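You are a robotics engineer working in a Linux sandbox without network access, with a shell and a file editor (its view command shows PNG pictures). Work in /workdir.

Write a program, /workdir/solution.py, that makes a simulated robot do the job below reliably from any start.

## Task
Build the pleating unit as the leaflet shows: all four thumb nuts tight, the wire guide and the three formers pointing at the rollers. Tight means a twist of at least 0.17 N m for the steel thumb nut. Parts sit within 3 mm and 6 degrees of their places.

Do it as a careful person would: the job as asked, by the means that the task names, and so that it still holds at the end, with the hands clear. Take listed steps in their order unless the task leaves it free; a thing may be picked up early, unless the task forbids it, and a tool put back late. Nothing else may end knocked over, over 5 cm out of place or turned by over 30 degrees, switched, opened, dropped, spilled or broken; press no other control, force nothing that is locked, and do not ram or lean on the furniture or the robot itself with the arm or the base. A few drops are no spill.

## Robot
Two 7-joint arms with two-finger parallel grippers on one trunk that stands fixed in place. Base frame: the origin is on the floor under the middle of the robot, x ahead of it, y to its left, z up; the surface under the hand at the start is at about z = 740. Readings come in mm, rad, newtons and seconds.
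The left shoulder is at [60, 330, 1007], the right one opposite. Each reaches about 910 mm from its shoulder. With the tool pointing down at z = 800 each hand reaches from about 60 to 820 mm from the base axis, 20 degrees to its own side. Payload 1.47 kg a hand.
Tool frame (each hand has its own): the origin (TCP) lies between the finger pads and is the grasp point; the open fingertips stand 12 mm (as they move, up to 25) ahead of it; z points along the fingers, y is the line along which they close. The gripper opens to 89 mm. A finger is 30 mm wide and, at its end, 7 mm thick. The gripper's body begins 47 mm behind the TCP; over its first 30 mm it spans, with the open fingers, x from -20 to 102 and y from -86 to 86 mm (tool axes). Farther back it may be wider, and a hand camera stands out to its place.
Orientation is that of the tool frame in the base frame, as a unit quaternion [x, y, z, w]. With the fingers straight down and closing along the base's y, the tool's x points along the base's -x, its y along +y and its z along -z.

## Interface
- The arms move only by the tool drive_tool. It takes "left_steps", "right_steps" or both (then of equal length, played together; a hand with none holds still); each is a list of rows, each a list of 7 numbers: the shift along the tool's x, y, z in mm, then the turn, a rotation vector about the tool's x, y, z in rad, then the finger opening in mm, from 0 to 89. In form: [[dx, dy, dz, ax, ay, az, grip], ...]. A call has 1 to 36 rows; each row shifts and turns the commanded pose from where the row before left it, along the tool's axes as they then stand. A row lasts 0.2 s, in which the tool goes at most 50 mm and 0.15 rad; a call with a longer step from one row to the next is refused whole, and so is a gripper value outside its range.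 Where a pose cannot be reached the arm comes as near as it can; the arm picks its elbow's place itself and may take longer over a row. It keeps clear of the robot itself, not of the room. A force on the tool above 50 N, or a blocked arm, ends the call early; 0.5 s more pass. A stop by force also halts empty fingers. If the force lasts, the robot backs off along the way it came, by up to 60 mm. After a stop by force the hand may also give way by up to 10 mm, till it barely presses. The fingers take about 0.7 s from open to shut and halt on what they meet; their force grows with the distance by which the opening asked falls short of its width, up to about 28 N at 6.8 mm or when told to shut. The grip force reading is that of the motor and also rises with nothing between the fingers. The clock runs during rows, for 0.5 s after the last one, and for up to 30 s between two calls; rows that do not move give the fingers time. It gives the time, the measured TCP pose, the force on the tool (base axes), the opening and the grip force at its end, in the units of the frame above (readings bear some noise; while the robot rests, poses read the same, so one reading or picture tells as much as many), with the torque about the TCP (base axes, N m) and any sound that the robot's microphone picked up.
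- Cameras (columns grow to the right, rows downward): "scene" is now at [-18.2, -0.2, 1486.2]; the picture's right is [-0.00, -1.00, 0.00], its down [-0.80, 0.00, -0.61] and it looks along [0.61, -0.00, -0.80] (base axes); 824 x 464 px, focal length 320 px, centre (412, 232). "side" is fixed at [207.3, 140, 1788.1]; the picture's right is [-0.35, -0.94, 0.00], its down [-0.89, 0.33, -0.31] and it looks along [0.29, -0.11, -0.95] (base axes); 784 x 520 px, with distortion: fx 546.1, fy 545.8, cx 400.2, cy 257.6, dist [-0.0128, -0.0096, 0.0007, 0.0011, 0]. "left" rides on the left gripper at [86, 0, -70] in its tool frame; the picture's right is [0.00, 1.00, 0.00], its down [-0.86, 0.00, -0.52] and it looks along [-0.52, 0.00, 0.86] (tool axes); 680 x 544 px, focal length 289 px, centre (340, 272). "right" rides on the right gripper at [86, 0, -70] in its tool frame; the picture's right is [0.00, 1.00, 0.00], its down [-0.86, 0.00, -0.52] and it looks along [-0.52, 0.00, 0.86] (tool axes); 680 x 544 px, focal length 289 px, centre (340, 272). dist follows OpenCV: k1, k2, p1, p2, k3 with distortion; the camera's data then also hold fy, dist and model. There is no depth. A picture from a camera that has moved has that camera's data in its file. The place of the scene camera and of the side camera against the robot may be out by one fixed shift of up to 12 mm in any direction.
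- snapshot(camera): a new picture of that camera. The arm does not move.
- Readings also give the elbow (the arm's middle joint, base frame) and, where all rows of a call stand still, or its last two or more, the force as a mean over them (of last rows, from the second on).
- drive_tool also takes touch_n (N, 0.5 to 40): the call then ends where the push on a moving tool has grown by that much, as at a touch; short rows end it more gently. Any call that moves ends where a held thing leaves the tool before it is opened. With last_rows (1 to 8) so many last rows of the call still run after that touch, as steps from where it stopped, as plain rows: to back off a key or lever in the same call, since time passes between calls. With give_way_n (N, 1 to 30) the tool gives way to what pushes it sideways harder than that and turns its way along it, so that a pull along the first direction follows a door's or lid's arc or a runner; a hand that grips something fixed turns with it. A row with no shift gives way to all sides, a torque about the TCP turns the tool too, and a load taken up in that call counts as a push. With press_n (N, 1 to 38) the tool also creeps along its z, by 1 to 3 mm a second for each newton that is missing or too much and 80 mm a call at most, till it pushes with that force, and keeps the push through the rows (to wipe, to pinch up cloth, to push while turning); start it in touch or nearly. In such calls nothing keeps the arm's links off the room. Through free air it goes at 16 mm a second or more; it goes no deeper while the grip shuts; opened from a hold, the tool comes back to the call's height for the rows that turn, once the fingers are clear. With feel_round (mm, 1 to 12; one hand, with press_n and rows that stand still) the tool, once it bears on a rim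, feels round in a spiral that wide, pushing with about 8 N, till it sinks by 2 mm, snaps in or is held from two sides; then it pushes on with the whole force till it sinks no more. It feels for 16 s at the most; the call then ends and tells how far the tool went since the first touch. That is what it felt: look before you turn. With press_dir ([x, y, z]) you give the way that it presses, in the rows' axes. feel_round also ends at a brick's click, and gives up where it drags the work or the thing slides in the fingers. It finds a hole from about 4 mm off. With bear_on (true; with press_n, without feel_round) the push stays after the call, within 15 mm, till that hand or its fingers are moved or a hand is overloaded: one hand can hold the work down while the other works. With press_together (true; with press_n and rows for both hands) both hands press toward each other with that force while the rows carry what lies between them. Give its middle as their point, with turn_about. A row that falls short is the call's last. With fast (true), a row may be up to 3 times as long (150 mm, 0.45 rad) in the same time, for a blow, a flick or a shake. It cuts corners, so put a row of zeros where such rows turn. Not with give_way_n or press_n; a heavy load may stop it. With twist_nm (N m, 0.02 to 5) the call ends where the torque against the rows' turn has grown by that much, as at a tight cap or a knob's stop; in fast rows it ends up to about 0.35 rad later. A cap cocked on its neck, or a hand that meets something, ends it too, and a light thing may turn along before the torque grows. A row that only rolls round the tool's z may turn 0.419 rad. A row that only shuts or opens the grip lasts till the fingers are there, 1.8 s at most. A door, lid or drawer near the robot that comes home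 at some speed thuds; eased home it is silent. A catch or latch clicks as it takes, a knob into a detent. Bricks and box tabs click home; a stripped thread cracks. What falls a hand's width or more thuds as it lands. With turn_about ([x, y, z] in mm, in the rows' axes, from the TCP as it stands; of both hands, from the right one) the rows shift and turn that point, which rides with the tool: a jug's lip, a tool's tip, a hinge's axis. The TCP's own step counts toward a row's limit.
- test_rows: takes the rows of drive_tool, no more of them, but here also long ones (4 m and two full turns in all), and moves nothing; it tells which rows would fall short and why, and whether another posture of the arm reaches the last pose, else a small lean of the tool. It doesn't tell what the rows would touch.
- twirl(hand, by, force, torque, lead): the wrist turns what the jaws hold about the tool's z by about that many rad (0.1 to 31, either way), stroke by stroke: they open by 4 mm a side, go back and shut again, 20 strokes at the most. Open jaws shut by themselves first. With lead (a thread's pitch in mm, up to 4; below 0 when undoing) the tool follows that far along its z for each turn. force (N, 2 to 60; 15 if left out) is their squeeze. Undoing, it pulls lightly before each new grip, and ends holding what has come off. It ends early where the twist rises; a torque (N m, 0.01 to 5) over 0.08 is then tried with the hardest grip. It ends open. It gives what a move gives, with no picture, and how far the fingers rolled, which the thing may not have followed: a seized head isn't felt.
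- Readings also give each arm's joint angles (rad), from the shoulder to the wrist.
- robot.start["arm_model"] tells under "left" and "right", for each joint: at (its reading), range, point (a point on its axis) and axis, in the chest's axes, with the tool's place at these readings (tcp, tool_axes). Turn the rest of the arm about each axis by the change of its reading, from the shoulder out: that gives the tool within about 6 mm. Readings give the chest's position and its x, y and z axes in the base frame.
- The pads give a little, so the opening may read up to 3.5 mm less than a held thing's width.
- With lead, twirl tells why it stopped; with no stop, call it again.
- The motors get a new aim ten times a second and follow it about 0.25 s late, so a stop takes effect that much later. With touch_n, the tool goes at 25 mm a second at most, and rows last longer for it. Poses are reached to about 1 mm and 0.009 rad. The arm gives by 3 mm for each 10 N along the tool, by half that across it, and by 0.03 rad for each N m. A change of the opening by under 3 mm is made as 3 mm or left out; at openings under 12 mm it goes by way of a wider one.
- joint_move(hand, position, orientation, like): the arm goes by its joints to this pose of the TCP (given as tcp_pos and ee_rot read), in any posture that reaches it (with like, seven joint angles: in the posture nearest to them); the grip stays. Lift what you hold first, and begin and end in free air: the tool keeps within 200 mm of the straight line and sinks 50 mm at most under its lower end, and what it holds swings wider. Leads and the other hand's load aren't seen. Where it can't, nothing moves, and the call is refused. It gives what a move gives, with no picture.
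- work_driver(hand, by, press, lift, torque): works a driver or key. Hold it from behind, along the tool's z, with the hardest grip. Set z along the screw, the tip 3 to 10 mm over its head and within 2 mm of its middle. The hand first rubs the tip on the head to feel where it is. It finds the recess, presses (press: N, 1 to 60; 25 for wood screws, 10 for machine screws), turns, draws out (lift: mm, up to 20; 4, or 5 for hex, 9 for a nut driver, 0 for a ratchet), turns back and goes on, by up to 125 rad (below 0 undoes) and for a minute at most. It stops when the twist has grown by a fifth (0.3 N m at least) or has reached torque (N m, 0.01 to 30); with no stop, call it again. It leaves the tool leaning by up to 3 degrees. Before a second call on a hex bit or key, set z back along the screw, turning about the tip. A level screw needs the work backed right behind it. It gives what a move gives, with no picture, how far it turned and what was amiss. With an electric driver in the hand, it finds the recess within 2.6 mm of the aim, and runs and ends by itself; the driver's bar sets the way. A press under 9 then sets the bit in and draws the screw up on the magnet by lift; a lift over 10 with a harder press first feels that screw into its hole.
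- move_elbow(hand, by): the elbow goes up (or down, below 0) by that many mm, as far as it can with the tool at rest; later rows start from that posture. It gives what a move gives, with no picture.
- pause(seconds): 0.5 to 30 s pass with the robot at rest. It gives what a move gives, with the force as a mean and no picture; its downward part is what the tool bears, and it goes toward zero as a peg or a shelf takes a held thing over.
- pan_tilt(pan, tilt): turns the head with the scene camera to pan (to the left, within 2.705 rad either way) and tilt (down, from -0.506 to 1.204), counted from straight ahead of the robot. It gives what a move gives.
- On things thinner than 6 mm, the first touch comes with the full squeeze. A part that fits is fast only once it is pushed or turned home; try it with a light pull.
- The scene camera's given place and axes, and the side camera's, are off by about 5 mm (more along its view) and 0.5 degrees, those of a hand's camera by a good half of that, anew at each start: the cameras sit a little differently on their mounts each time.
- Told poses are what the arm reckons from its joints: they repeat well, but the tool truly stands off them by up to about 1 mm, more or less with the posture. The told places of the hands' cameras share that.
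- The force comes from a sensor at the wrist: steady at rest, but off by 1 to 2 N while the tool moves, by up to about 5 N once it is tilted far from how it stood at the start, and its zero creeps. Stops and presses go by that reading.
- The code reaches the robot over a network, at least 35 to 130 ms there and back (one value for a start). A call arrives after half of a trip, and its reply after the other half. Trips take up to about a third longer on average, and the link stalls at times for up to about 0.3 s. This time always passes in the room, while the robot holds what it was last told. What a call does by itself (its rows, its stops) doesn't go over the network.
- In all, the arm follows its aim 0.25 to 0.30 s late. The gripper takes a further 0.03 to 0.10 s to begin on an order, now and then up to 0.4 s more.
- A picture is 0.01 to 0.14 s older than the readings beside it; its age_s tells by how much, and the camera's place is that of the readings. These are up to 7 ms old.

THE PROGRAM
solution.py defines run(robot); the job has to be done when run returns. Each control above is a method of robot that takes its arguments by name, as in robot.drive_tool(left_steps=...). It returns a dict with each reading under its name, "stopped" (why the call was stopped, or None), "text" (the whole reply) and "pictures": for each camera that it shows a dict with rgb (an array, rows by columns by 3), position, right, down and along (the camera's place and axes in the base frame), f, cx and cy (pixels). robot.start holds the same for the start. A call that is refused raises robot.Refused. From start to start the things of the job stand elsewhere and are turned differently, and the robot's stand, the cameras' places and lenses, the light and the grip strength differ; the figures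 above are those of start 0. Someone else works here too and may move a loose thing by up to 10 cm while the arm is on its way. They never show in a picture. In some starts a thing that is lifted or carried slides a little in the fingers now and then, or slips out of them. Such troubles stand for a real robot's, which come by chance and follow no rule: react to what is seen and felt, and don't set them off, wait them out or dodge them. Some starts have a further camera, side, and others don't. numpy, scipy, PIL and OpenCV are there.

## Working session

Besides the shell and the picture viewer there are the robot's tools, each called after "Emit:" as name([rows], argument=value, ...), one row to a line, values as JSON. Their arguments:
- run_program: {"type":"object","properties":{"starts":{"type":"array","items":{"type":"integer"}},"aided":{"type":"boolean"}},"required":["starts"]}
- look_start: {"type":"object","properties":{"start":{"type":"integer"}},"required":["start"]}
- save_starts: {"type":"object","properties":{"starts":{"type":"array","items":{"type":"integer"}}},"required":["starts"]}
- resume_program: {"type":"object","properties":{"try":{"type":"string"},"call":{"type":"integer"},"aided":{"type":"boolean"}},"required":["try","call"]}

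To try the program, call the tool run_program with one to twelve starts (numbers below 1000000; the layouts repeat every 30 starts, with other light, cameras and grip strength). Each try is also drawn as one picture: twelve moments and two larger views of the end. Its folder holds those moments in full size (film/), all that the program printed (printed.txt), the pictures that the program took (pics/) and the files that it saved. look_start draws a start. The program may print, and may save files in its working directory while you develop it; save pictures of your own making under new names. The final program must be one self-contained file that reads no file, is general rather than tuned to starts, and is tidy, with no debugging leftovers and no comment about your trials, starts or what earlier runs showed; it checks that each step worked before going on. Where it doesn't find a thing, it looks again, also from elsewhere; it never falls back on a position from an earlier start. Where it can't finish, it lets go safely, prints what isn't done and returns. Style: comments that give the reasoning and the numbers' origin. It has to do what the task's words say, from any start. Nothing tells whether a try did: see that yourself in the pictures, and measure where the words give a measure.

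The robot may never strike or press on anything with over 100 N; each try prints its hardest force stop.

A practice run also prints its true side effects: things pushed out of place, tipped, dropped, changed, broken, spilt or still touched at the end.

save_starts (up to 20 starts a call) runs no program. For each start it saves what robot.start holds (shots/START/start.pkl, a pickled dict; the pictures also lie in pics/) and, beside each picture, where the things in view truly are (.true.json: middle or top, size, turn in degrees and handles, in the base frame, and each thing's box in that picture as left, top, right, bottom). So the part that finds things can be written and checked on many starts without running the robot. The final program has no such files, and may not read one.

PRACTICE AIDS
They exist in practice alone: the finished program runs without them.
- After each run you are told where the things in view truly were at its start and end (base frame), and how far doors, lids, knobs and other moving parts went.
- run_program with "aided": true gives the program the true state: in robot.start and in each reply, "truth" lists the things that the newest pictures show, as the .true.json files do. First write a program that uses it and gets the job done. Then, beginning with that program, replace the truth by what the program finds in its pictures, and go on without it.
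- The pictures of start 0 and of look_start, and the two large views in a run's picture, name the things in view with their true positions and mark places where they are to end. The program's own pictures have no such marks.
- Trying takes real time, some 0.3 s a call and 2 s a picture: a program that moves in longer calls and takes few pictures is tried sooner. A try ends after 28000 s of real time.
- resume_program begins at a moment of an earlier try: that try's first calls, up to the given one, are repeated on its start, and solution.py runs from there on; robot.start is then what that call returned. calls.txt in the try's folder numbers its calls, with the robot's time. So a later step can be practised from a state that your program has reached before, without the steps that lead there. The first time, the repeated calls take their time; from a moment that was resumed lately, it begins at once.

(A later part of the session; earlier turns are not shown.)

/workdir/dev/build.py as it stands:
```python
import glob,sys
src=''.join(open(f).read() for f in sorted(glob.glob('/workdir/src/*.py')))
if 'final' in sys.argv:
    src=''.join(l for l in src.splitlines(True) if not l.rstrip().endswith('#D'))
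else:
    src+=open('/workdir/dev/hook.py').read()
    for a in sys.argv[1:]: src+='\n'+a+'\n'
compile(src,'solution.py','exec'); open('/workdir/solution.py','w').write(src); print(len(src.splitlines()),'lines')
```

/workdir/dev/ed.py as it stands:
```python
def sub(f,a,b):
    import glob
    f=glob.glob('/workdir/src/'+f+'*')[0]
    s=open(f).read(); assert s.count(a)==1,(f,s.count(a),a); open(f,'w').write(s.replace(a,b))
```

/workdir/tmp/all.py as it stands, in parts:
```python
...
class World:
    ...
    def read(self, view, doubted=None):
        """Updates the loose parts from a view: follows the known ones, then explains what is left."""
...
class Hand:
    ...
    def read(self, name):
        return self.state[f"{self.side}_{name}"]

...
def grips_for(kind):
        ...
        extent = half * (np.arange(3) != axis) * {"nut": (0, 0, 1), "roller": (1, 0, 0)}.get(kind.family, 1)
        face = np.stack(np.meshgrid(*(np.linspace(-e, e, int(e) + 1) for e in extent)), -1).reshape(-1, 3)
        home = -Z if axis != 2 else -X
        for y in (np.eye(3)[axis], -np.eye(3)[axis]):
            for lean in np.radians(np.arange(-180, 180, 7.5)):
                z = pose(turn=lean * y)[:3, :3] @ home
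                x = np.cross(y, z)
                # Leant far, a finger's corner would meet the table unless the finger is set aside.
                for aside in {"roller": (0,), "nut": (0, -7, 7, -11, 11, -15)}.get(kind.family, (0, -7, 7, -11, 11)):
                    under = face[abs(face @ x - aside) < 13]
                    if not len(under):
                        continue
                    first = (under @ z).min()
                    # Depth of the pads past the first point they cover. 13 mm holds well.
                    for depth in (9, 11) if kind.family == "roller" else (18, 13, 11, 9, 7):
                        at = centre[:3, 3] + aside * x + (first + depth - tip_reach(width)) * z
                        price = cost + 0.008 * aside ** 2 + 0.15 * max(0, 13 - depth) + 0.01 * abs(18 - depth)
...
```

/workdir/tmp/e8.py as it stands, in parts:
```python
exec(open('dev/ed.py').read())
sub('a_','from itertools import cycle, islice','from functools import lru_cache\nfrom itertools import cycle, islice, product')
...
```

```bash
cd /workdir && cat src/g_job.py; cat tmp/k13.py
```

```text
# ---------------------------------------------------------------- the job

THREAD_PITCH = 1.25          # M8
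THREAD_LENGTH = 8.5          # a nut slides down its stud till this far over its seat
TIGHT = 0.17                 # N m, from the task
TWIST = 0.26                 # asked of the wrist, which reads to about 0.04; the pads slip at about 0.3


class Job:
    def __init__(self, robot):
        self.robot = robot
        state = {k: v for k, v in robot.start.items() if k != "pictures"}
        self.hands = [Hand(robot, side, state) for side in SIDES]
        self.world = self.planner = None
        self.steps = build_order()       # the seats still empty, step by step
        self.round = cycle(self.lookouts())
        self.sides = cycle(np.pi * np.array([0.5, 1.0, 1.5, 0.75, 1.25, 0.3]))

    # ---- getting about

    def park(self, hand):
        """Out of the other hand's way, on its own side."""
        if not hand.parked:
            home = downward((360, 440 * hand.sign, TABLE + 270), hand.sign * np.pi / 2)
            if self.world is not None:
                self.travel(hand, home, alone=True)
            if self.world is None or abs(hand.read("joint angles")[6] - hand.last_joint(home)) > 0.6:
                hand.straighten_up(home)
            hand.parked = True

    def clear_way(self, hand, poses):
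        obstacles = self.world.obstacles()
        for T in poses[::2]:
            boxes = hand_boxes(T, hand.grip if hand.held is None else hand.read("opening"))
            if hand.held is not None:
                boxes += hand.held.kind.shape.boxes(T @ hand.hold)
            if hand.spare_reach(T) < 1 or clearance(boxes, obstacles) < 3:
                return False
        return True

    def travel(self, hand, goal, alone=False, rest=1):
        """From one pose in the air to another: straight, or by way of places nearer the shoulder."""
        for other in self.hands:
            if other is not hand and not alone:
                self.park(other)

        def inward(T, up):
            return at_height(hand.drawn_in(T, 560), max(T[2, 3], TRAVEL + up))

        start = hand.aim
        high = [at_height(T, max(T[2, 3], TRAVEL)) for T in (start, goal)]
        ways = [[], high[:1], high[1:], high, [high[0], inward(start, 0), inward(goal, 0), high[1]],
                [inward(start, 20), inward(goal, 20)], [inward(start, 90), inward(goal, 90)]]
        for way in ways:
            if self.world is None or self.clear_way(hand, hand.route(way + [goal])):
                break
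        hand.go(*way, goal, rest=rest)

    def go_look(self, hand, T, rest=1):
        hand.grip = WIDE
        try:
            self.travel(hand, T, rest=rest)
        except Trouble:          # a picture from where the hand stopped is of use too
            hand.follow([hand.aim], rest=2)

    def look(self, hand, doubted=None):
        view = hand.snap()
        self.world.read(view, doubted)
        dbg_view(self, hand, view)  #D
        return view

    def lookouts(self):
        """Places to look from, in the order tried. Each view covers about 700 x 400 mm."""
        for x, yaw, rows in ((580, 0.5, (66, 290)), (580, 1.5, (150, 400)), (580, 0.5, (490,)),
                             (420, 1.0, (100, 380)), (660, 0.25, (120, 400)), (420, 0.5, (-30, 200))):
            for hand in self.hands:
                for y in rows:
                    yield hand, downward((x, hand.sign * y, TABLE + 270), hand.sign * yaw * np.pi)

    # ---- finding things

    def survey(self):
        """Finds the plate, calibrates both cameras on it, and lists the parts."""
        for hand in self.hands:
            self.park(hand)
        views, plate = {hand: [] for hand in self.hands}, None
        for count, (hand, T) in enumerate(self.lookouts(), 1):
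            self.go_look(hand, T)
            views[hand].append(hand.snap())
            plate = find_plate(sum(views.values(), [])) if count >= 4 else None
            if plate is not None:
                break
        else:
            raise Trouble("the base plate was not found")
        for hand in reversed(self.hands):
            hand.tint = np.median([v.tint for v in views[hand]], 0)
            inward = unit((hand.shoulder - plate[:3, 3]) * (1, 1, 0))
            for yaw, height in ((0.5, 175), (0.85, 200), (1.15, 170), (1.5, 190)):
                T = downward(plate[:3, 3] + 70 * inward + height * Z, hand.sign * yaw * np.pi)
                self.go_look(hand, T @ pose((-35, 0, 0)), rest=2)
                views[hand].append(hand.snap())
            hand.mount, hand.plate, miss = calibrate(views[hand], plate)
            dbg("calibrated", hand.side, hand.mount[:3, 3], rotvec(hand.mount) * 1e3, hand.plate[:2, 3], rotvec(hand.plate)[2] * 1e3, miss)  #D
            if miss > 0.5:
                raise Trouble(f"the {hand.side} camera's pictures of the plate don't agree")
            for view in views[hand]:
                view.set_mount(hand.mount)
        plate = between(self.hands[0].plate, self.hands[1].plate, 0.5)
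        views = sorted(sum(views.values(), []), key=lambda v: -v.eye[2])
        self.world = World(plate, find_leaflet(views, plate))
        for view in views:
            self.world.read(view)
        self.planner = Planner(self.world, self.hands)
        dbg_world(self)  #D

    def find(self, kind):
        """Looks round till a loose part of the kind is known."""
        for count in range(2 * len(list(self.lookouts()))):
            if self.world.of_kind(kind):
                return self.world.of_kind(kind)
            if count >= 6:       # it should have shown by now, so it may have been knocked over
                self.world.dropped.add(kind)
            hand, T = next(self.round)
            self.go_look(hand, T)
            self.look(hand)
        raise Trouble(f"no {kind.name} is to be seen")

    def inspect(self, part):
        """Looks at a part that there seems to be no grip for, from another side each time."""
        hand = min(self.hands, key=lambda h: np.linalg.norm(part.T[:3, 3] - h.shoulder))
        above = at_height(downward(part.T[:3, 3], hand.sign * next(self.sides)), TRAVEL + 20)
        self.go_look(hand, hand.drawn_in(above, 600))
        self.look(hand, doubted=part)
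        self.world.forget(part)

    # ---- taking up and setting down

    def see_again(self, plan):
        """Finds the part afresh from just over it. False if it doesn't lie as the plan has it."""
        hand, kind, planned = plan.hand, plan.part.kind, plan.part.T
        hand.grip = WIDE
        self.travel(hand, backed_off(planned @ plan.G))
        view = self.look(hand, doubted=plan.part)
        for part in self.world.of_kind(kind):
            T = nearest_twin(kind, part.T, planned)
            dbg("   again", T[:3, 3] - planned[:3, 3], angle(T, planned), part.quality, part.propped, part.view is view)  #D
            if part.view is view and distance(T, planned) < 15 and angle(T, planned) < 0.2:
                plan.part, part.T = part, T
                return self.planner.can_pick(plan)
        self.world.forget(plan.part)
        self.planner.failed.append((hand, planned @ plan.G))
        return False

    def close_on(self, plan, part):
        """Takes the part, from a pose just short of it, and lifts it clear."""
        hand, tool = plan.hand, part.T @ plan.G
        # Someone may move things meanwhile, so the last stretch is made by touch.
        if hand.follow(hand.line(tool, 5), touch_n=7) and distance(hand.tool, tool) > 2.5:
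            self.planner.failed.append((hand, tool))
            raise Trouble(f"the fingers met something on their way to the {part.kind.name}")
        # The pads centre the part and square it; along them it stays where it lay.
        hand.hold = inv(plan.G)
        hand.hold[[0, 2], 3] = (inv(hand.tool) @ part.T)[[0, 2], 3]
        opening = hand.grip
        hand.set_grip(0)
        dbg("gripped", part.kind.name, hand.read("opening"), plan.grip.width, (inv(tool) @ hand.tool)[:3, 3], hand.read("wrist_force"))  #D
        closed = -4.5 < hand.read("opening") - plan.grip.width < (2 if plan.grip.square else 6)
        if not closed or plan.grip.square and not self.see_hold(hand, hand.snap(), part.kind, part.propped):
            self.planner.failed.append((hand, tool))
            hand.set_grip(opening)
            raise Trouble(f"the fingers did not close properly on the {part.kind.name}")
        hand.held = part

    def pick(self, plan):
        hand, tool = plan.hand, plan.part.T @ plan.G
        hand.grip = plan.opening
        hand.follow(hand.line(backed_off(tool), 20), rest=2)
        hand.go(tool @ pose((0, 0, -55)))
        self.close_on(plan, plan.part)
        self.world.forget(plan.part)
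        hand.go(shifted(hand.aim, 20 * Z), shifted(backed_off(tool), 5 * Z), rest=0)
        dev_drop(self, plan)  #D

    def see_hold(self, hand, view, kind, slipped):
        """Measures how the part sits between the pads, where it can slide and swivel. False if it isn't seen."""
        pads = pose((0, 0, tip_reach(view.opening) - 6))
        asides, sags, swivels = (0, -2.5, 2.5), (0,), (0,)
        if slipped:
            sags, swivels = (0, 3, 6, -3), (0, -0.1, 0.1, -0.2, 0.2)
        if kind.family == "roller":
            asides, swivels = (0,), 0.35 * np.array(swivels)
        guesses = [view.tool @ pads @ pose((x, 0, z), a * Y) @ inv(pads) @ hand.hold
                   for x in asides for z in sags for a in swivels]
        before = view.tool @ hand.hold

        def handicap(T):
            # One picture hardly tells a sag from a shift aside, but a part that slides goes down.
            by = T[:3, 3] - before[:3, 3]
            aside = np.linalg.norm(by[:2]) * (kind.family != "roller")
            return 0.04 * aside + 0.006 * abs(by[2]) + 0.02 * max(by[2], 0) + 0.4 * angle(T, before)

        T, quality = view.best_fit(kind.shape, guesses, handicap, (1, 0.3, 0.5, 0.002, 0.012, 0.002), view.tool)
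        hold = inv(view.tool) @ T
        dbg("hold", hold[:3, 3] - hand.hold[:3, 3], rotvec(hold @ inv(hand.hold)) * 1e3, quality, *dbg_hold(hand, kind, T))  #D
        dbg_fit(view, [(kind.shape, T)])  #D
        if quality > 0.5:
            hand.hold = hold
        return quality > 0.5

    def let_go(self, hand, spare):
        hand.held = None
        hand.set_grip(hand.read("opening") + spare)

    def put_down(self, hand, tool):
        """Lowers the held part by touch till the tool is at that pose, and leaves it there."""
        self.travel(hand, backed_off(tool), rest=0)
        hand.go(shifted(tool, 30 * Z))
        if not hand.creep(-23 * Z, 5):
            hand.creep(-10 * Z, 4, step=1.5)
        self.let_go(hand, 12)
        self.withdraw(hand)

    def withdraw(self, hand):
        """Backs the empty hand off along its fingers, and looks at what it left."""
        hand.follow(hand.line(backed_off(hand.aim), 25))
        hand.set_grip(WIDE)
        return self.look(hand)

    # ---- fitting

    def see_plate(self, hand, view):
        """The plate's pose as this picture has it. Against that, the camera's own errors mostly cancel."""
        hiders = [(p.kind.shape, p.T) for p in self.world.fitted]
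        if hand.held:
            hiders.append((hand.held.kind.shape, view.tool @ hand.hold))
        plate, support = view.fit(PLATE, hand.plate, (1, 1, 0, 0, 0, 0.004), spans=(4, 2, 1.5), hiders=hiders)
        dbg("plate", plate[:2, 3] - hand.plate[:2, 3], (rotvec(plate) - rotvec(hand.plate))[2] * 1e3, support)  #D
        return plate if support > 0.4 else hand.plate

    def line_up(self, plan):
        """Brings the held part 4 mm over its studs or peg. Gives the pose that it is to end in."""
        hand, seat = plan.hand, plan.seat
        over = shifted(hand.plate @ plan.seated @ inv(hand.hold), (seat.entry + 12) * Z)
        if distance(hand.aim, at_height(over, hand.aim[2, 3])) < 8:
            hand.go(at_height(hand.aim, over[2, 3]), over, rest=2)
        else:
            self.travel(hand, over, rest=2)
        view = hand.snap()
        if not self.see_hold(hand, view, seat.kind, slipped=True):
            raise Trouble(f"the {seat.name} is not to be seen between the fingers")
        target = self.see_plate(hand, view) @ plan.seated
        goal = shifted(target @ inv(hand.hold), (seat.entry + 4) * Z)
        if angle(inv(plan.G), hand.hold) > 0.25 or not hand.reaches(goal):
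            raise Trouble(f"the {seat.name} has swivelled too far in the fingers")
        goal = shifted(goal, DEV_OFFSET)  #D
        hand.settle(goal, hand.hold[:3, 3])
        dbg("settled", apply(hand.tool, hand.hold[:3, 3]) - target[:3, 3], rotvec(hand.tool @ inv(goal)) * 1e3)  #D
        return target

    def lower(self, plan, target, feel):
        """Lowers the lined-up part onto its studs or peg. False if it is caught on the way."""
        hand, seat, family = plan.hand, plan.seat, plan.seat.kind.family

        def height():
            return (hand.tool @ hand.hold)[2, 3] - target[2, 3]

        def down_to(level, force, step):
            hand.creep((level - height()) * Z, force, step)
            dbg("   down to", level, "height", height(), hand.read("wrist_force"), hand.read("torque"))  #D

        down_to(seat.entry - 6, 5, 1)
        if height() > seat.entry - 3.5 and feel and family != "roller":
            hand.press(8, feel_round=3)
            dbg("   felt", height(), hand.state["text"][-300:])  #D
        if height() > seat.entry - 3.5:
            return False
        if family == "nut":
            down_to(THREAD_LENGTH - 1.5, 4, 1)
            return height() < THREAD_LENGTH + 2.5
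        if height() > plan.drop + 9:
            down_to(plan.drop + 7, 10, 5)
        down_to(plan.drop or -2, 6, 1)
        if family == "former" and 1.5 < height() < seat.entry - 3.5:      # a socket may sit tight on its peg
            hand.press(25)
            dbg("   pressed", height(), hand.read("wrist_force"))  #D
        return height() < plan.drop + (5 if family == "saddle" else 2)

    def tighten(self, plan, height):
        """Turns a nut, which is that far over its seat, till it is tight. One call makes three turns."""
        hand, tool = plan.hand, plan.hand.plate @ plan.goal
        if SKIP_TWIRL: return True  #D
        for _ in range(6):
            # The tool creeps over the strokes, so it is set on the stud's axis anew for each call.
            over = shifted(tool, max(height, 0.5) * Z)
            hand.grip = plan.grip.width + 12
            hand.follow(hand.route([shifted(over, 8 * Z)]))
            hand.follow(hand.line(over, 4), touch_n=7)
            hand.settle(over, (0, 0, 0))
            stopped = hand.call("twirl", hand=hand.side, by=31, lead=THREAD_PITCH, torque=TWIST)
            hand.aim, hand.grip = hand.tool, hand.read("opening")
            dbg("twirl", hand.tool[:3, 3] - tool[:3, 3], hand.state["fingers rolled"], hand.state["strokes"], *dbg_hold(hand, NUT, hand.plate @ plan.seated))  #D
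            height -= hand.state["fingers rolled"] * THREAD_PITCH / (2 * np.pi)
            slipped = re.search(r"at about ([\d.]+) N m", stopped or "")
            if "torque asked for" in (stopped or "") or slipped and float(slipped[1]) > TIGHT + 0.04:
                return True
        return False

    def see_seat(self, plan):
        """Looks at the seat from above. Gives the part's pose and how high it rides, or None if it isn't there."""
        hand, shape = plan.hand, plan.seat.kind.shape
        hand.follow(hand.line(at_height(hand.aim, max(hand.aim[2, 3], TRAVEL)), 25))
        hand.grip = WIDE
        self.travel(hand, at_height(hand.plate @ plan.goal, TRAVEL + 10), rest=3)
        view = hand.snap()
        plate = self.see_plate(hand, view)
        target = plate @ plan.seated
        hiders = [(PLATE, plate)] + [(p.kind.shape, plate @ inv(self.world.plate) @ p.T) for p in self.world.fitted]
        guesses = [shifted(target, up * Z) for up in np.arange(0, plan.seat.entry + 3, 3)]
        T, quality = view.best_fit(shape, guesses, lambda T: 0.01 * min(3, distance(T, target)),
                                   (0.5, 0.5, 2, 0.02, 0.02, 0.02), target, hiders)
        rise = (shape.corners(T) - shape.corners(target))[:, 2].max()
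        dbg("seat", plan.seat.name, T[:3, 3] - target[:3, 3], rise, quality, *dbg_hold(hand, plan.seat.kind, T))  #D
        dbg_fit(view, [(shape, T)])  #D
        if SKIP_TWIRL and plan.seat.kind is NUT: rise -= 8.5  #D
        # From above, a roller's height shows poorly. But it can only ride high if it is off along its axis.
        if plan.seat.kind.family == "roller" and rise < 6 and np.linalg.norm((T - target)[:2, 3]) < 1.3:
            rise = 0.0
        return (T, rise) if quality > 0.5 else None

    def insert(self, plan):
        """Brings the held part into its seat and sees that it is there."""
        hand, seat, tight = plan.hand, plan.seat, False
        for attempt in range(5):
            try:
                if hand.held:
                    if not self.lower(plan, self.line_up(plan), feel=attempt > 0):
                        continue
                    self.let_go(hand, 8)
                    tight = seat.kind is NUT and self.tighten(plan, THREAD_LENGTH)
            except Slipped:
                dbg("SLIPPED", hand.tool[:3, 3])  #D
                if distance(at_height(hand.tool, TABLE), at_height(hand.plate @ plan.goal, TABLE)) > 25:
                    raise        # else it may have fallen right onto its studs
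            seen = self.see_seat(plan)
            if seen is None:
                raise Trouble(f"the {seat.name} is not in its place")
            T, rise = seen
            if rise < 2.8 and (tight or seat.kind is not NUT):
                self.world.fitted.append(Part(seat.kind, self.world.plate @ plan.seated))
                return
            if seat.kind is NUT:
                tight = self.tighten(plan, rise)
            else:                # it is caught on something: lift it off and set it in again
                hand.grip = plan.grip.width + 9
                hand.follow(hand.line(shifted(T @ plan.G, max(30, plan.drop) * Z), 20), rest=4)
                self.close_on(plan, Part(seat.kind, shifted(T, plan.drop * Z * (rise < plan.drop)), True))
        raise Trouble(f"the {seat.name} does not go into its place")

    def recover(self, plan):
        """After trouble: puts a held part back where it was taken from, and frees the hand."""
        hand = plan.hand
        try:
            if hand.held:
                hand.follow(hand.line(at_height(hand.aim, max(TRAVEL, hand.aim[2, 3])), 15))
                self.put_down(hand, plan.part.T @ plan.G)
                return
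        except Slipped:
            pass
        self.withdraw(hand)

    # ---- the whole job

    def work(self, seats):
        """One move toward filling one of the seats. Gives the plan if it did."""
        kind = seats[0].kind
        parts = self.find(kind)
        plan = self.planner.direct(parts, seats) or self.planner.relay(parts, seats)
        if plan is None:
            dbg("NOPLAN", [(p.T[:3, 3].round(), p.kind.turns(p.T), p.propped, p.quality) for p in parts])  #D
            self.inspect(parts[0])
            return None
        dbg_plan(plan)  #D
        try:
            if self.see_again(plan):
                self.pick(plan)
                if plan.seat:
                    self.insert(plan)
                    return plan
                self.put_down(plan.hand, plan.goal)
        except Trouble as trouble:
            dbg("TROUBLE", trouble)  #D
            if plan.part not in self.world.loose:        # it has been lifted, so it may have tumbled
                self.world.dropped.add(kind)
            self.recover(plan)
        return None

    def go_over(self, plan):
        """Tries a fitted nut once more, as tightening its neighbour may have eased it."""
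        hand = plan.hand
        self.travel(hand, at_height(hand.plate @ plan.goal, TRAVEL))
        if not self.tighten(plan, 0):
            raise Trouble(f"the {plan.seat.name} does not get tight")
        hand.go(at_height(hand.aim, TRAVEL))

    def build(self):
        self.survey()
        if STOP_AFTER_SURVEY: return  #D
        for seats in self.steps:
            done = []
            # A tumbled part takes up to three moves, and it may fall again; twelve leave room for that.
            for _ in range(12 * len(seats)):
                plan = self.work(seats)
                if plan:
                    seats.remove(plan.seat)
                    done.append(plan)
                if not seats:
                    break
            else:
                raise Trouble(f"the {seats[0].name} could not be fitted")
            for plan in done[:-1]:
                if plan.seat.kind is NUT:
                    self.go_over(plan)

    def leave(self):
        """Sets down what is still held and takes both hands away from the work."""
        for hand in self.hands:
            try:
                if hand.held:
                    self.put_down(hand, hand.held.T @ inv(hand.hold))
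                self.park(hand)
            except Trouble as trouble:
                print(f"The {hand.side} hand could not be taken clear: {trouble}.")


def run(robot):
    job = Job(robot)
    try:
        job.build()
    except Trouble as trouble:
        missing = [seat.name for seats in job.steps for seat in seats]
        print(f"Not finished: {trouble}. Not fitted: {', '.join(missing)}.")
    finally:
        job.leave()
exec(open('dev/lib.py').read())
job,V,rec=calib('012_start0'); W=pickle.load(open('tmp/w0.pkl','rb')) if 0 else world_at(job,V)
steps=build_order(); rng=np.random.default_rng(int(sys.argv[1])); P=Planner(W,job.hands); loose=list(W.loose)
for i,seats in enumerate(steps):
    kind=seats[0].kind
    if kind.family=='roller' or kind.name not in sys.argv[2]: continue
    W.fitted=[Part(s.kind,W.plate@s.T) for st in steps[:i] for s in st]
    later={s.kind for st in steps[i+1:] for s in st}
    for r,(up,_) in zip(kind.rests,kind.ups):
        out=[]
        for trial in range(3):
            W.loose=[p for p in loose if p.kind in later]
            while True:
                T=pose((rng.uniform(380,760),rng.uniform(-400,400),TABLE),rng.uniform(0,6.3)*Z)@r
                if clearance(kind.shape.boxes(T),W.obstacles())>3: break
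            part=Part(kind,T); W.loose.append(part); t0=time.time(); hist=[]
            for k in range(5):
                plan=P.direct([part],seats) or P.relay([part],seats)
                if plan is None: hist.append(f'NONE@{part.T[:2,3].round()}'); break
                if plan.seat: hist.append('seat'); break
                l0=np.degrees(np.arccos(-(part.T@plan.G)[2,2])); part.T=shifted(plan.goal@inv(plan.G),-plan.drop*Z); hist.append(f"{kind.turns(part.T):.0f}({l0:.0f},{np.degrees(np.arccos(-plan.goal[2,2])):.0f},d{plan.drop:.0f},{apply(inv(plan.grip.G),kind.shape.solids[0].box[0][:3,3]).round()[::2]})")
            out.append('>'.join(hist)+f' {time.time()-t0:.0f}s')
        print(kind.name,np.round(up,1),*out,sep=' | ',flush=True)
```

```bash
cd /workdir && cat src/d_world.py; cat dev/hook.py
```

```text
# ---------------------------------------------------------------- the things on the table

LEAFLET = Shape().prism(rectangle(0, 12, -212, 212), 0, 305, STEEL)   # A3 on a board; origin at its foot
LEAFLET_LEAN = 0.52
# The rack's two slots are 68 mm apart and hold a roller's axis 24 mm over the table.
RACK = (Shape().prism(rectangle(-72, 72, -10, 10), 0, 8, STEEL)
        .prism(rectangle(52, 72, -58, 58), 0, 20, STEEL).prism(rectangle(-72, -52, -58, 58), 0, 20, STEEL))
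RACK_SLOT, RACK_AXIS = 34.0, 24.0


def find_plate(views):
    """The plate's rough pose: the one big slate-coloured patch in a map made from the views."""
    x, y = np.meshgrid(np.arange(330, 900, 3.0), np.arange(-400, 500, 3.0))
    grid = np.stack([x, y, np.full(x.shape, TABLE + PLATE_TOP)], -1)
    votes = np.zeros(x.shape)
    for view in views:
        pixels = view.project(grid)
        paint = view.look_up(view.paint, pixels)
        seen = view.inside(pixels) & view.look_up(view.open, pixels)
        votes += seen * ((paint == SLATE) - 1.0 * (paint == BARE))
    mask = cv2.morphologyEx((votes > 0).astype(np.uint8), cv2.MORPH_CLOSE, np.ones((5, 5)))
    count, labels, stats, _ = cv2.connectedComponentsWithStats(cv2.morphologyEx(mask, cv2.MORPH_OPEN, np.ones((9, 9))))
    for k in 1 + np.argsort(-stats[1:count, cv2.CC_STAT_AREA]):
        middle, sides, degrees = cv2.minAreaRect(grid[labels == k][:, :2].astype(np.float32))
        if np.allclose(sorted(sides), 2 * np.array(PLATE_HALF), atol=25):
            yaw = np.radians(degrees + 90 * (sides[0] > sides[1]))
            return pose((*middle, TABLE), wrap(2 * yaw) / 2 * Z)   # the pegs are on the robot's side
    return None


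def find_leaflet(views, plate):
    """The leaflet stands behind the plate: white just inside its edges, bare table just outside."""
    along, up = np.linspace(-205, 205, 30), np.linspace(8, 120, 12)
    probes = [np.vstack([np.column_stack([0 * along + min(d, 0), along, 0 * along + max(d, 0)])]
                        + [np.column_stack([0 * up, 0 * up + s * (210 - d), up]) for s in (-1, 1)])
              for d in (5, -6)]
    grid = np.stack(np.meshgrid(np.arange(150, 330, 3), np.arange(-120, 121, 5), [0]), -1).reshape(-1, 3)
    best = (-np.inf, None)
    for yaw in np.arange(-0.16, 0.161, 0.02):
        lean = pose(turn=yaw * Z) @ pose(turn=LEAFLET_LEAN * Y)
        score = 0
        for probe, wanted in zip(probes, (STEEL, BARE)):
            points = apply(plate, grid[:, None] + apply(lean, probe))
            for view in views:
                pixels = view.project(points)
                score = score + (view.inside(pixels) & view.look_up(view.open & (view.paint == wanted), pixels)).sum(1)
        if score.max() > best[0]:
            best = (score.max(), plate @ shifted(lean, grid[score.argmax()]))
    return best[1]


def calibrate(views, plate):
    """Finds how one hand's camera truly sits, from views of the plate at several turns of the hand.

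    The mount is off by about 3 mm and 0.3 degrees, each told pose by a few tenths of a mm.
    Gives the mount, the plate's pose as this arm reckons it, and the median miss in pixels.
    """
    spread = np.r_[[8, 8, 0.05], [4] * 3, [0.008] * 3, np.tile([0.3] * 3 + [0.001] * 3, len(views))]

    def unpack(x):
        x = x * spread
        T = pose(plate[:3, 3] + (x[0], x[1], 0), rotvec(plate) + x[2] * Z)
        return T, pose(x[3:6], x[6:9]), [pose(d[:3], d[3:]) for d in x[9:].reshape(-1, 6)]

    def misses(x):
        T, mount, slips = unpack(x)
        out = []
        for view, slip, (at, normal, found) in zip(views, slips, matches):
            view.place(mount @ slip)
            out.append(((found - view.project(apply(T, at))) * normal).sum(1))
        return np.concatenate(out)

    def cost(x):
        scale = max(0.3, span / 5)
        miss = misses(x) / scale
        return np.r_[np.sign(miss) * np.sqrt(np.log1p(miss ** 2)) * scale, 0.5 * x]

    x = np.zeros(len(spread))
    for span in (16, 10, 6, 3, 2, 1.5):
        T, mount, slips = unpack(x)
        matches = []
        for view, slip in zip(views, slips):
            view.place(mount @ slip)
            at, along = view.edge_points(PLATE, T)
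            if span > 3:     # at first only the outline, which nothing else resembles
                outline = np.max(abs(at[:, :2]) - PLATE_HALF, 1) > -1
                at, along = at[outline], along[outline]
            normal, found, slope = view.match_edges(T, at, along, span)
            matches.append((at[slope > 8], normal[slope > 8], found[slope > 8]))
        x = least_squares(cost, x, max_nfev=8).x
    T, mount, _ = unpack(x)
    return mount, T, np.median(abs(misses(x)))


@dataclass(eq=False)
class Part:
    kind: Kind
    T: np.ndarray
    propped: bool = False    # it lies on or against something else, so no resting pose fits
    quality: float = 0.0
    view: View = None        # the last view that bore it out
    stamp: int = 0

    def boxes(self):
        return self.kind.shape.boxes(self.T)

    def range(self, view):
        return np.linalg.norm(view.eye - self.T[:3, 3])


class World:
    """What is known of the table: plate, leaflet, rack, the loose parts and the fitted ones."""

    def __init__(self, plate, leaflet):
        self.plate, self.leaflet, self.rack = plate, leaflet, None
        self.rack_range = np.inf     # from how far off the rack's place was seen
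        self.loose, self.fitted = [], []
        self.clock = 0
        self.dropped = set()     # kinds of which a part may have fallen over

    def area(self, margin=0):
        """The table's top, which is 1200 x 840 mm with the plate in its middle."""
        x, y = self.plate[:2, 3]
        return x - 400 + margin, x + 410 - margin, y - 588 + margin, y + 588 - margin

    def floor(self, at):
        on_plate = (abs(apply(inv(self.plate), at)[:2]) < PLATE_HALF).all()
        return TABLE + PLATE_TOP * on_plate

    def of_kind(self, kind):
        return [p for p in self.loose if p.kind is kind]

    def forget(self, part):
        """Drops this sighting. If a later view has borne the part out, that sighting stays."""
        self.loose = [p for p in self.loose if p is not part]

    def obstacles(self, but=None):
        """Boxes round everything, but for one loose part or the loose parts of one kind."""
        boxes = PLATE.boxes(self.plate) + LEAFLET.boxes(self.leaflet)
        if self.rack is not None:
            boxes += RACK.boxes(self.rack)
        parts = [p for p in self.loose if p is not but and p.kind is not but] + self.fitted
        return boxes + [b for p in parts for b in p.boxes()]

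    def read(self, view, doubted=None):
        """Updates the loose parts from a view: follows the known ones, then explains what is left."""
        self.clock += 1
        classes = np.where(view.showing(self.area()), view.paint, UNSEEN).astype(np.uint8)
        classes[view.outline(LEAFLET, self.leaflet, 6)] = UNSEEN
        # What is known to be there is masked only where it shows its own colours: a part may lie in front.
        posts = Shape()
        posts.solids = PLATE.solids[1:]
        face = cv2.erode(view.outline(PLATE, self.plate).astype(np.uint8), np.ones((7, 7))) > 0
        dull = np.isin(classes, (STEEL, BLACK, BARE, SLATE))
        classes[view.outline(posts, self.plate, 2) & dull] = UNSEEN
        classes[view.outline(PLATE, self.plate, 3) & ~face & (classes == STEEL)] = UNSEEN
        for part in self.fitted:
            classes[view.outline(part.kind.shape, part.T, 3) & (dull | (classes == part.kind.paint))] = UNSEEN
        for kind in KINDS:
            if kind is NUT and self.rack is not None:
                classes[view.outline(RACK, self.rack, 2) & (classes == STEEL)] = UNSEEN
            for part in self.of_kind(kind):
                self.follow(view, part, classes, part is doubted)
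            wanted = kind.count - sum(p.kind is kind for p in self.fitted)
            if sum(p.stamp == self.clock for p in self.of_kind(kind)) < wanted:
                self.search(view, kind, classes, len(self.of_kind(kind)) < wanted and kind in self.dropped)
            # More of a kind than there are: the least sure one is something else.
            for part in sorted(self.of_kind(kind), key=lambda p: -p.quality)[wanted:]:
                self.loose.remove(part)
            for part in self.of_kind(kind):
                classes[view.outline(kind.shape, part.T, 2)] = UNSEEN
                if kind.family == "roller":
                    self.note_rack(part)

    def note_rack(self, roller):
        """A roller at rack height tells where the rack is: the bare one has the nearer slot."""
        if abs(roller.T[2, 3] - TABLE - RACK_AXIS) < 0.1 and roller.range(roller.view) < self.rack_range:
            self.rack_range = roller.range(roller.view)
            across = roller.T[:3, 1] * np.sign(roller.T[0, 1])
            towards = 1 if roller.kind is BARE_ROLLER else -1
            self.rack = at_height(shifted(roller.T, towards * RACK_SLOT * across), TABLE)

    def judge(self, view, kind, T, propped, classes, spans=(5, 3, 2, 1.5)):
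        """Refines a pose. Gives the part with its quality (0 to 1), and its share in view."""
        guesses = [T]
        if kind.family == "roller" and not propped:
            # It lies on the floor or in the rack. Bare flanks are fainter than their highlights: try close guesses.
            spans = (2.5, 2, 1.5)
            guesses = [pose(view.on_level(view.project(T[:3, 3]), z), (heading(T[:3, 0]) + a) * Z) @ pose(y * Y)
                       for z in (self.floor(T[:3, 3]) + 16, TABLE + RACK_AXIS)
                       for y in (0, -1.7, 1.7, -3.4, 3.4) for a in (0, -0.025, 0.025)]
        spread = (5, 5, 5, 0.15, 0.15, 0.15) if propped else (5, 5, 0, 0, 0, 0.15)
        T, support = max((view.fit(kind.shape, T, spread, spans=spans) for T in guesses), key=lambda fit: fit[1])
        right, _, share = view.agreement(kind.shape, T, classes)
        lowest = kind.shape.corners(T)[:, 2].min()
        sound = min(right, support) > 0.4 and lowest > TABLE - 4
        if propped and kind.turns(T) % 1 == 0 and lowest < self.floor(T[:3, 3]) + 4:
            sound = False        # it is as good as resting, and the resting pose is the surer one
        return Part(kind, T, propped, sound * (right + support) / 2, view, self.clock), share

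    def follow(self, view, part, classes, doubted):
        """Bears a known part out, or forgets it where bare table shows."""
        kind = part.kind
        right, bare, share = view.agreement(kind.shape, part.T, classes)
        if share < 0.5:
            return
        if right > 0.55 and part.range(view) > 1.15 * part.range(part.view) and not doubted:
            part.stamp = self.clock      # still there; the nearer sighting is the more exact
            classes[view.outline(kind.shape, part.T, 3)] = UNSEEN
            return
        found = [self.judge(view, kind, part.T, part.propped, classes)[0]] if right > 0.3 else []
        found = [new for new in found if new.quality > max(0.6, part.quality - 0.2)]
        patch = view.outline(kind.shape, part.T, 4) & (classes == kind.paint)
        if doubted and kind in self.dropped and patch.sum() > 30:      # which way up it lies is judged anew
            found += self.explain(view, kind, classes, np.argwhere(patch).mean(0)[::-1], patch.sum(), True)
        if found:
            new = self.loose[self.loose.index(part)] = self.likeliest(view, found)
            classes[view.outline(kind.shape, new.T, 2)] = UNSEEN
        elif bare > 0.5 and (kind.paint != STEEL or view.evidence(kind.shape, part.T) < 0):
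            self.forget(part)    # seen aslant, steel can take the table's colour, so its edges must be gone too

    def search(self, view, kind, classes, dropped):
        """Tries the kind's poses on each unexplained patch of its colour."""
        mask = (classes == kind.paint).astype(np.uint8)
        if kind.paint in (STEEL, BLACK):     # drop the thin rims that blur draws round other things
            mask = cv2.morphologyEx(cv2.morphologyEx(mask, cv2.MORPH_OPEN, np.ones((3, 3))),
                                    cv2.MORPH_CLOSE, np.ones((3, 3)))
        else:                                # a blade or tube may cut a block's patch in two
            mask = cv2.morphologyEx(mask, cv2.MORPH_CLOSE, np.ones((9, 9)))
        count, labels, stats, middles = cv2.connectedComponentsWithStats(mask)
        least, most = {"roller": (1500, 16000), "saddle": (500, 6000), "nut": (120, 2500),
                       "former": (60, 2500)}[kind.family]     # mm^2 that such a patch can have
        for k in 1 + np.argsort(-stats[1:count, cv2.CC_STAT_AREA]):
            at = view.on_level(middles[k], TABLE + 15)
            depth = (at - view.eye) @ view.camera[:3, 2]
            area = np.count_nonzero(classes[labels == k] == kind.paint)
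            if depth < 520 and least < area * (depth / view.focal) ** 2 < most:
                found = self.explain(view, kind, classes, middles[k], area, dropped)
                if found:
                    new = self.likeliest(view, found)
                    rivals = [p for p in self.loose if p.stamp < self.clock and clearance(p.boxes(), new.boxes()) < -4]
                    if not any(p.quality > new.quality and p.range(p.view) < new.range(view) for p in rivals):
                        self.loose = [p for p in self.loose if p not in rivals] + [new]
                    classes[view.outline(kind.shape, new.T, 2)] = UNSEEN

    def guesses(self, view, kind, classes, pixel, area, rest, floor):
        """The three turns and places at which a resting pose best covers the patch."""
        reach, step = (45, 0.08) if kind.family == "roller" else (16, 0.2)
        lift = (rest @ kind.shape.solids[0].box[0])[:3, 3]
        at = view.on_level(pixel, floor + lift[2])
        halves = any(np.allclose(rest @ twin, HALF_TURNS[1] @ rest, atol=0.01) for twin in kind.twins)
        yaws = [0.0] if kind is NUT and abs(rest[2, 2]) > 0.9 else np.arange(0, np.pi * (2 - halves), step)
        slid = [view.slide(kind.shape, pose(at, yaw * Z) @ shifted(rest, -lift), classes, area, reach) for yaw in yaws]
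        slid = [view.slide(kind.shape, T, classes, area, 6) for _, T in sorted(slid, key=lambda g: -g[0])[:3]]
        return [T for score, T in slid if score > 0.25]

    def explain(self, view, kind, classes, pixel, area, dropped):
        """The poses that explain a patch. Only a dropped part can lie otherwise than upright."""
        def judged(poses, propped, spans):
            parts = [self.judge(view, kind, T, propped, classes, spans) for T in poses]
            return [part for part, share in parts if share > 0.6 and part.quality > 0.62 + 0.1 * part.propped]

        floor = self.floor(view.on_level(pixel, TABLE + 20)) + 5 * (kind.family == "roller")
        rests = kind.rests if kind in self.dropped else kind.rests[:1]
        poses = [T for rest in rests for T in self.guesses(view, kind, classes, pixel, area, rest, floor)]
        found = judged(poses, False, (7, 4, 3, 2, 1.5))
        if dropped and not any(part.quality > 0.85 for part in found):
            poses += [T for rest in rests for T in self.guesses(view, kind, classes, pixel, area, rest, floor + 35)[:1]]
            poses = sorted(poses, key=lambda T: -view.agreement(kind.shape, T, classes)[0])[:8]
            leans = [0 * X] + [s * axis for s in (-0.3, 0.3) for axis in (X, Y, Z)]
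            found += judged([T @ pose(turn=lean) for T in poses for lean in leans], True, (12, 8, 5, 3, 2, 1.5))
        return found

    def likeliest(self, view, found):
        """A free pose can always fit a little better than a resting one, so it needs something to lean on."""
        def handicap(part):
            if not part.propped:
                return 0.0
            return 0.05 if clearance(part.boxes(), self.obstacles(but=part.kind)) < 4 else 0.15

        best = max(p.quality - handicap(p) for p in found)
        close = [p for p in found if p.quality - handicap(p) > best - 0.05]
        return max(close, key=lambda p: view.evidence(p.kind.shape, p.T) * (1 - 3 * handicap(p)))



# ======== development only
import pickle, traceback, time as _time
np.set_printoptions(suppress=True, precision=2, linewidth=220)
STOP_AFTER_SURVEY = False
_LOG = None
_REC = None
def dbg(*a):
    a = [round(float(x), 2) if isinstance(x, (float, np.floating)) else x for x in a]
    print(f"[{_REC.n} t={_REC.t:.0f}]" if _REC else "", *a, file=_LOG, flush=True)
def dbg_world(job):
    dbg("plate", job.world.plate[:2, 3], "leaflet", job.world.leaflet[:2, 3], "rack", None if job.world.rack is None else job.world.rack[:2, 3], "n", len(job.world.loose))
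def dbg_view(job, hand, view): pass
def dbg_fit(view, items):
    if _REC is None or _REC.replay: return
    im = np.clip(cv2.resize(view.rgb, None, fx=2, fy=2, interpolation=cv2.INTER_CUBIC) * 1.2, 0, 255).astype(np.uint8)
    for shape, T in items:
        at, _ = view.edge_points(shape, T)
        for u in (view.project(apply(T, at)) + .5) * 2 - .5: cv2.circle(im, tuple(np.round(u).astype(int).tolist()), 1, (255, 0, 255), -1)
    cv2.imwrite(f"fit{_REC.n:03d}.jpg", im[:, :, ::-1])
def dbg_plan(p):
    t = p.part.T @ p.G
    dbg("PLAN", p.part.kind.name, p.part.T[:3, 3].round(), "turns", p.part.kind.turns(p.part.T), "q", p.part.quality, p.hand.side, "w", p.grip.width, "open", p.opening, "lean", np.degrees(np.arccos(min(1, -t[2, 2]))), "G", p.grip.G[:3, 3], "cost", p.cost, "->", p.seat.name if p.seat else p.goal[:3, 3].round(), "drop", p.drop)
DEV_OFFSET = np.zeros(3)
SKIP_TWIRL = False
DEV_DROP = 0.0
_RNG = None
def dev_drop(job, plan):
    global _RNG
    if _RNG is None: _RNG = np.random.default_rng(int(job.world.loose[0].T[0, 3] // 5))
    if _RNG.random() >= DEV_DROP or not plan.seat or plan.part.kind.family == "roller": return
    hand = plan.hand
    goal = at_height(hand.plate @ plan.goal, TRAVEL + 5); share = _RNG.uniform(0.1, 1.0)
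    route = hand.route([between(hand.aim, goal, share)])
    if not job.clear_way(hand, route): return
    for h in job.hands:
        if h is not hand: job.park(h)
    hand.follow(route[:-2] or route); hand.held = None; hand.grip = 50.0
    hand.follow(route[-2:], rest=3)
    dbg("DEVDROP", hand.tool[:3, 3], [(t["centre"], t["yaw"], t["tilt"]) for t in hand.state.get("truth") or [] if plan.part.kind.name.split()[0] in t["name"]])
    raise Slipped("dev drop")
def dbg_hold(hand, kind, T):
    key = kind.name.split()
    c = [t for t in hand.state.get("truth") or [] if key[0] in t["name"] and key[-1] in t["name"]]
    if not c: return ()
    at = T[:3, 3] if kind.family != "former" else apply(T, (0, 19, kind.shape.corners(np.eye(4))[:, 2].max() / 2))
    t = min(c, key=lambda t: np.linalg.norm(t["centre"] - at))
    return "| est-true", at - t["centre"], "yaw", t["yaw"], "tilt", t["tilt"]
class Recorder:
    replay = False
    def __init__(s, r):
        s.r = r; s.start = r.start; s.Refused = r.Refused; s.n = 0; s.t = 0; s.f = open("rec.pkl", "wb")
        pickle.dump({k: v for k, v in r.start.items() if k != "pictures"}, s.f)
    def __getattr__(s, name):
        def call(**k):
            s.n += 1
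            try: out = getattr(s.r, name)(**k)
            except s.Refused as e:
                dbg("REFUSED", name, str(e)[:300]); pickle.dump((name, k, str(e)), s.f); raise
            s.t = out.get("time", s.t)
            rec = dict(out); rec["pictures"] = {c: {**p, "rgb": None} for c, p in out.get("pictures", {}).items()}
            pickle.dump((name, k, rec), s.f); s.f.flush()
            if out.get("stopped") and "as much as was asked" not in out["stopped"]: dbg("STOP", name, out["stopped"][:260])
            return out
        return call
_run = run
def run(robot):
    global _LOG, _REC
    _LOG = open("log.txt", "w"); _REC = Recorder(robot); t0 = _time.process_time()
    try: _run(_REC)
    except Exception:
        dbg(traceback.format_exc()); print("EXC", traceback.format_exc()[-300:])
    dbg("cpu", _time.process_time() - t0)
```

```bash
cd /workdir && python - <<'E'
exec(open('dev/ed.py').read())
sub('f_', '"nut": (0, -7, 7, -11, 11, -15)}', '"nut": (0, -7, 7, -11, 11, 15)}')
E
python dev/build.py "SKIP_TWIRL=True" && timeout 550 python tmp/k13.py 1 "thumb nut"
```

```text
1925 lines
thumb nut | [0. 0. 1.] | seat 0s | seat 0s | seat 0s
thumb nut | [1. 0. 0.] | 1(0,0,d0,[ 0. 16.])>0(52,38,d9,[-7. 22.])>seat 1s | 1(0,0,d0,[ 0. 16.])>0(52,38,d9,[-7. 22.])>seat 1s | 0(67,23,d3,[-7. 23.])>seat 1s
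thumb nut | [-0. -0. -1.] | 1(68,23,d6,[-15.  20.])>0(67,23,d3,[-7. 23.])>seat 1s | 2(0,0,d0,[ 0. 23.])>1(67,23,d6,[-15.  20.])>0(67,22,d5,[-11.  23.])>seat 2s | 1(68,23,d6,[-15.  20.])>0(67,23,d5,[-11.  23.])>seat 1s
```

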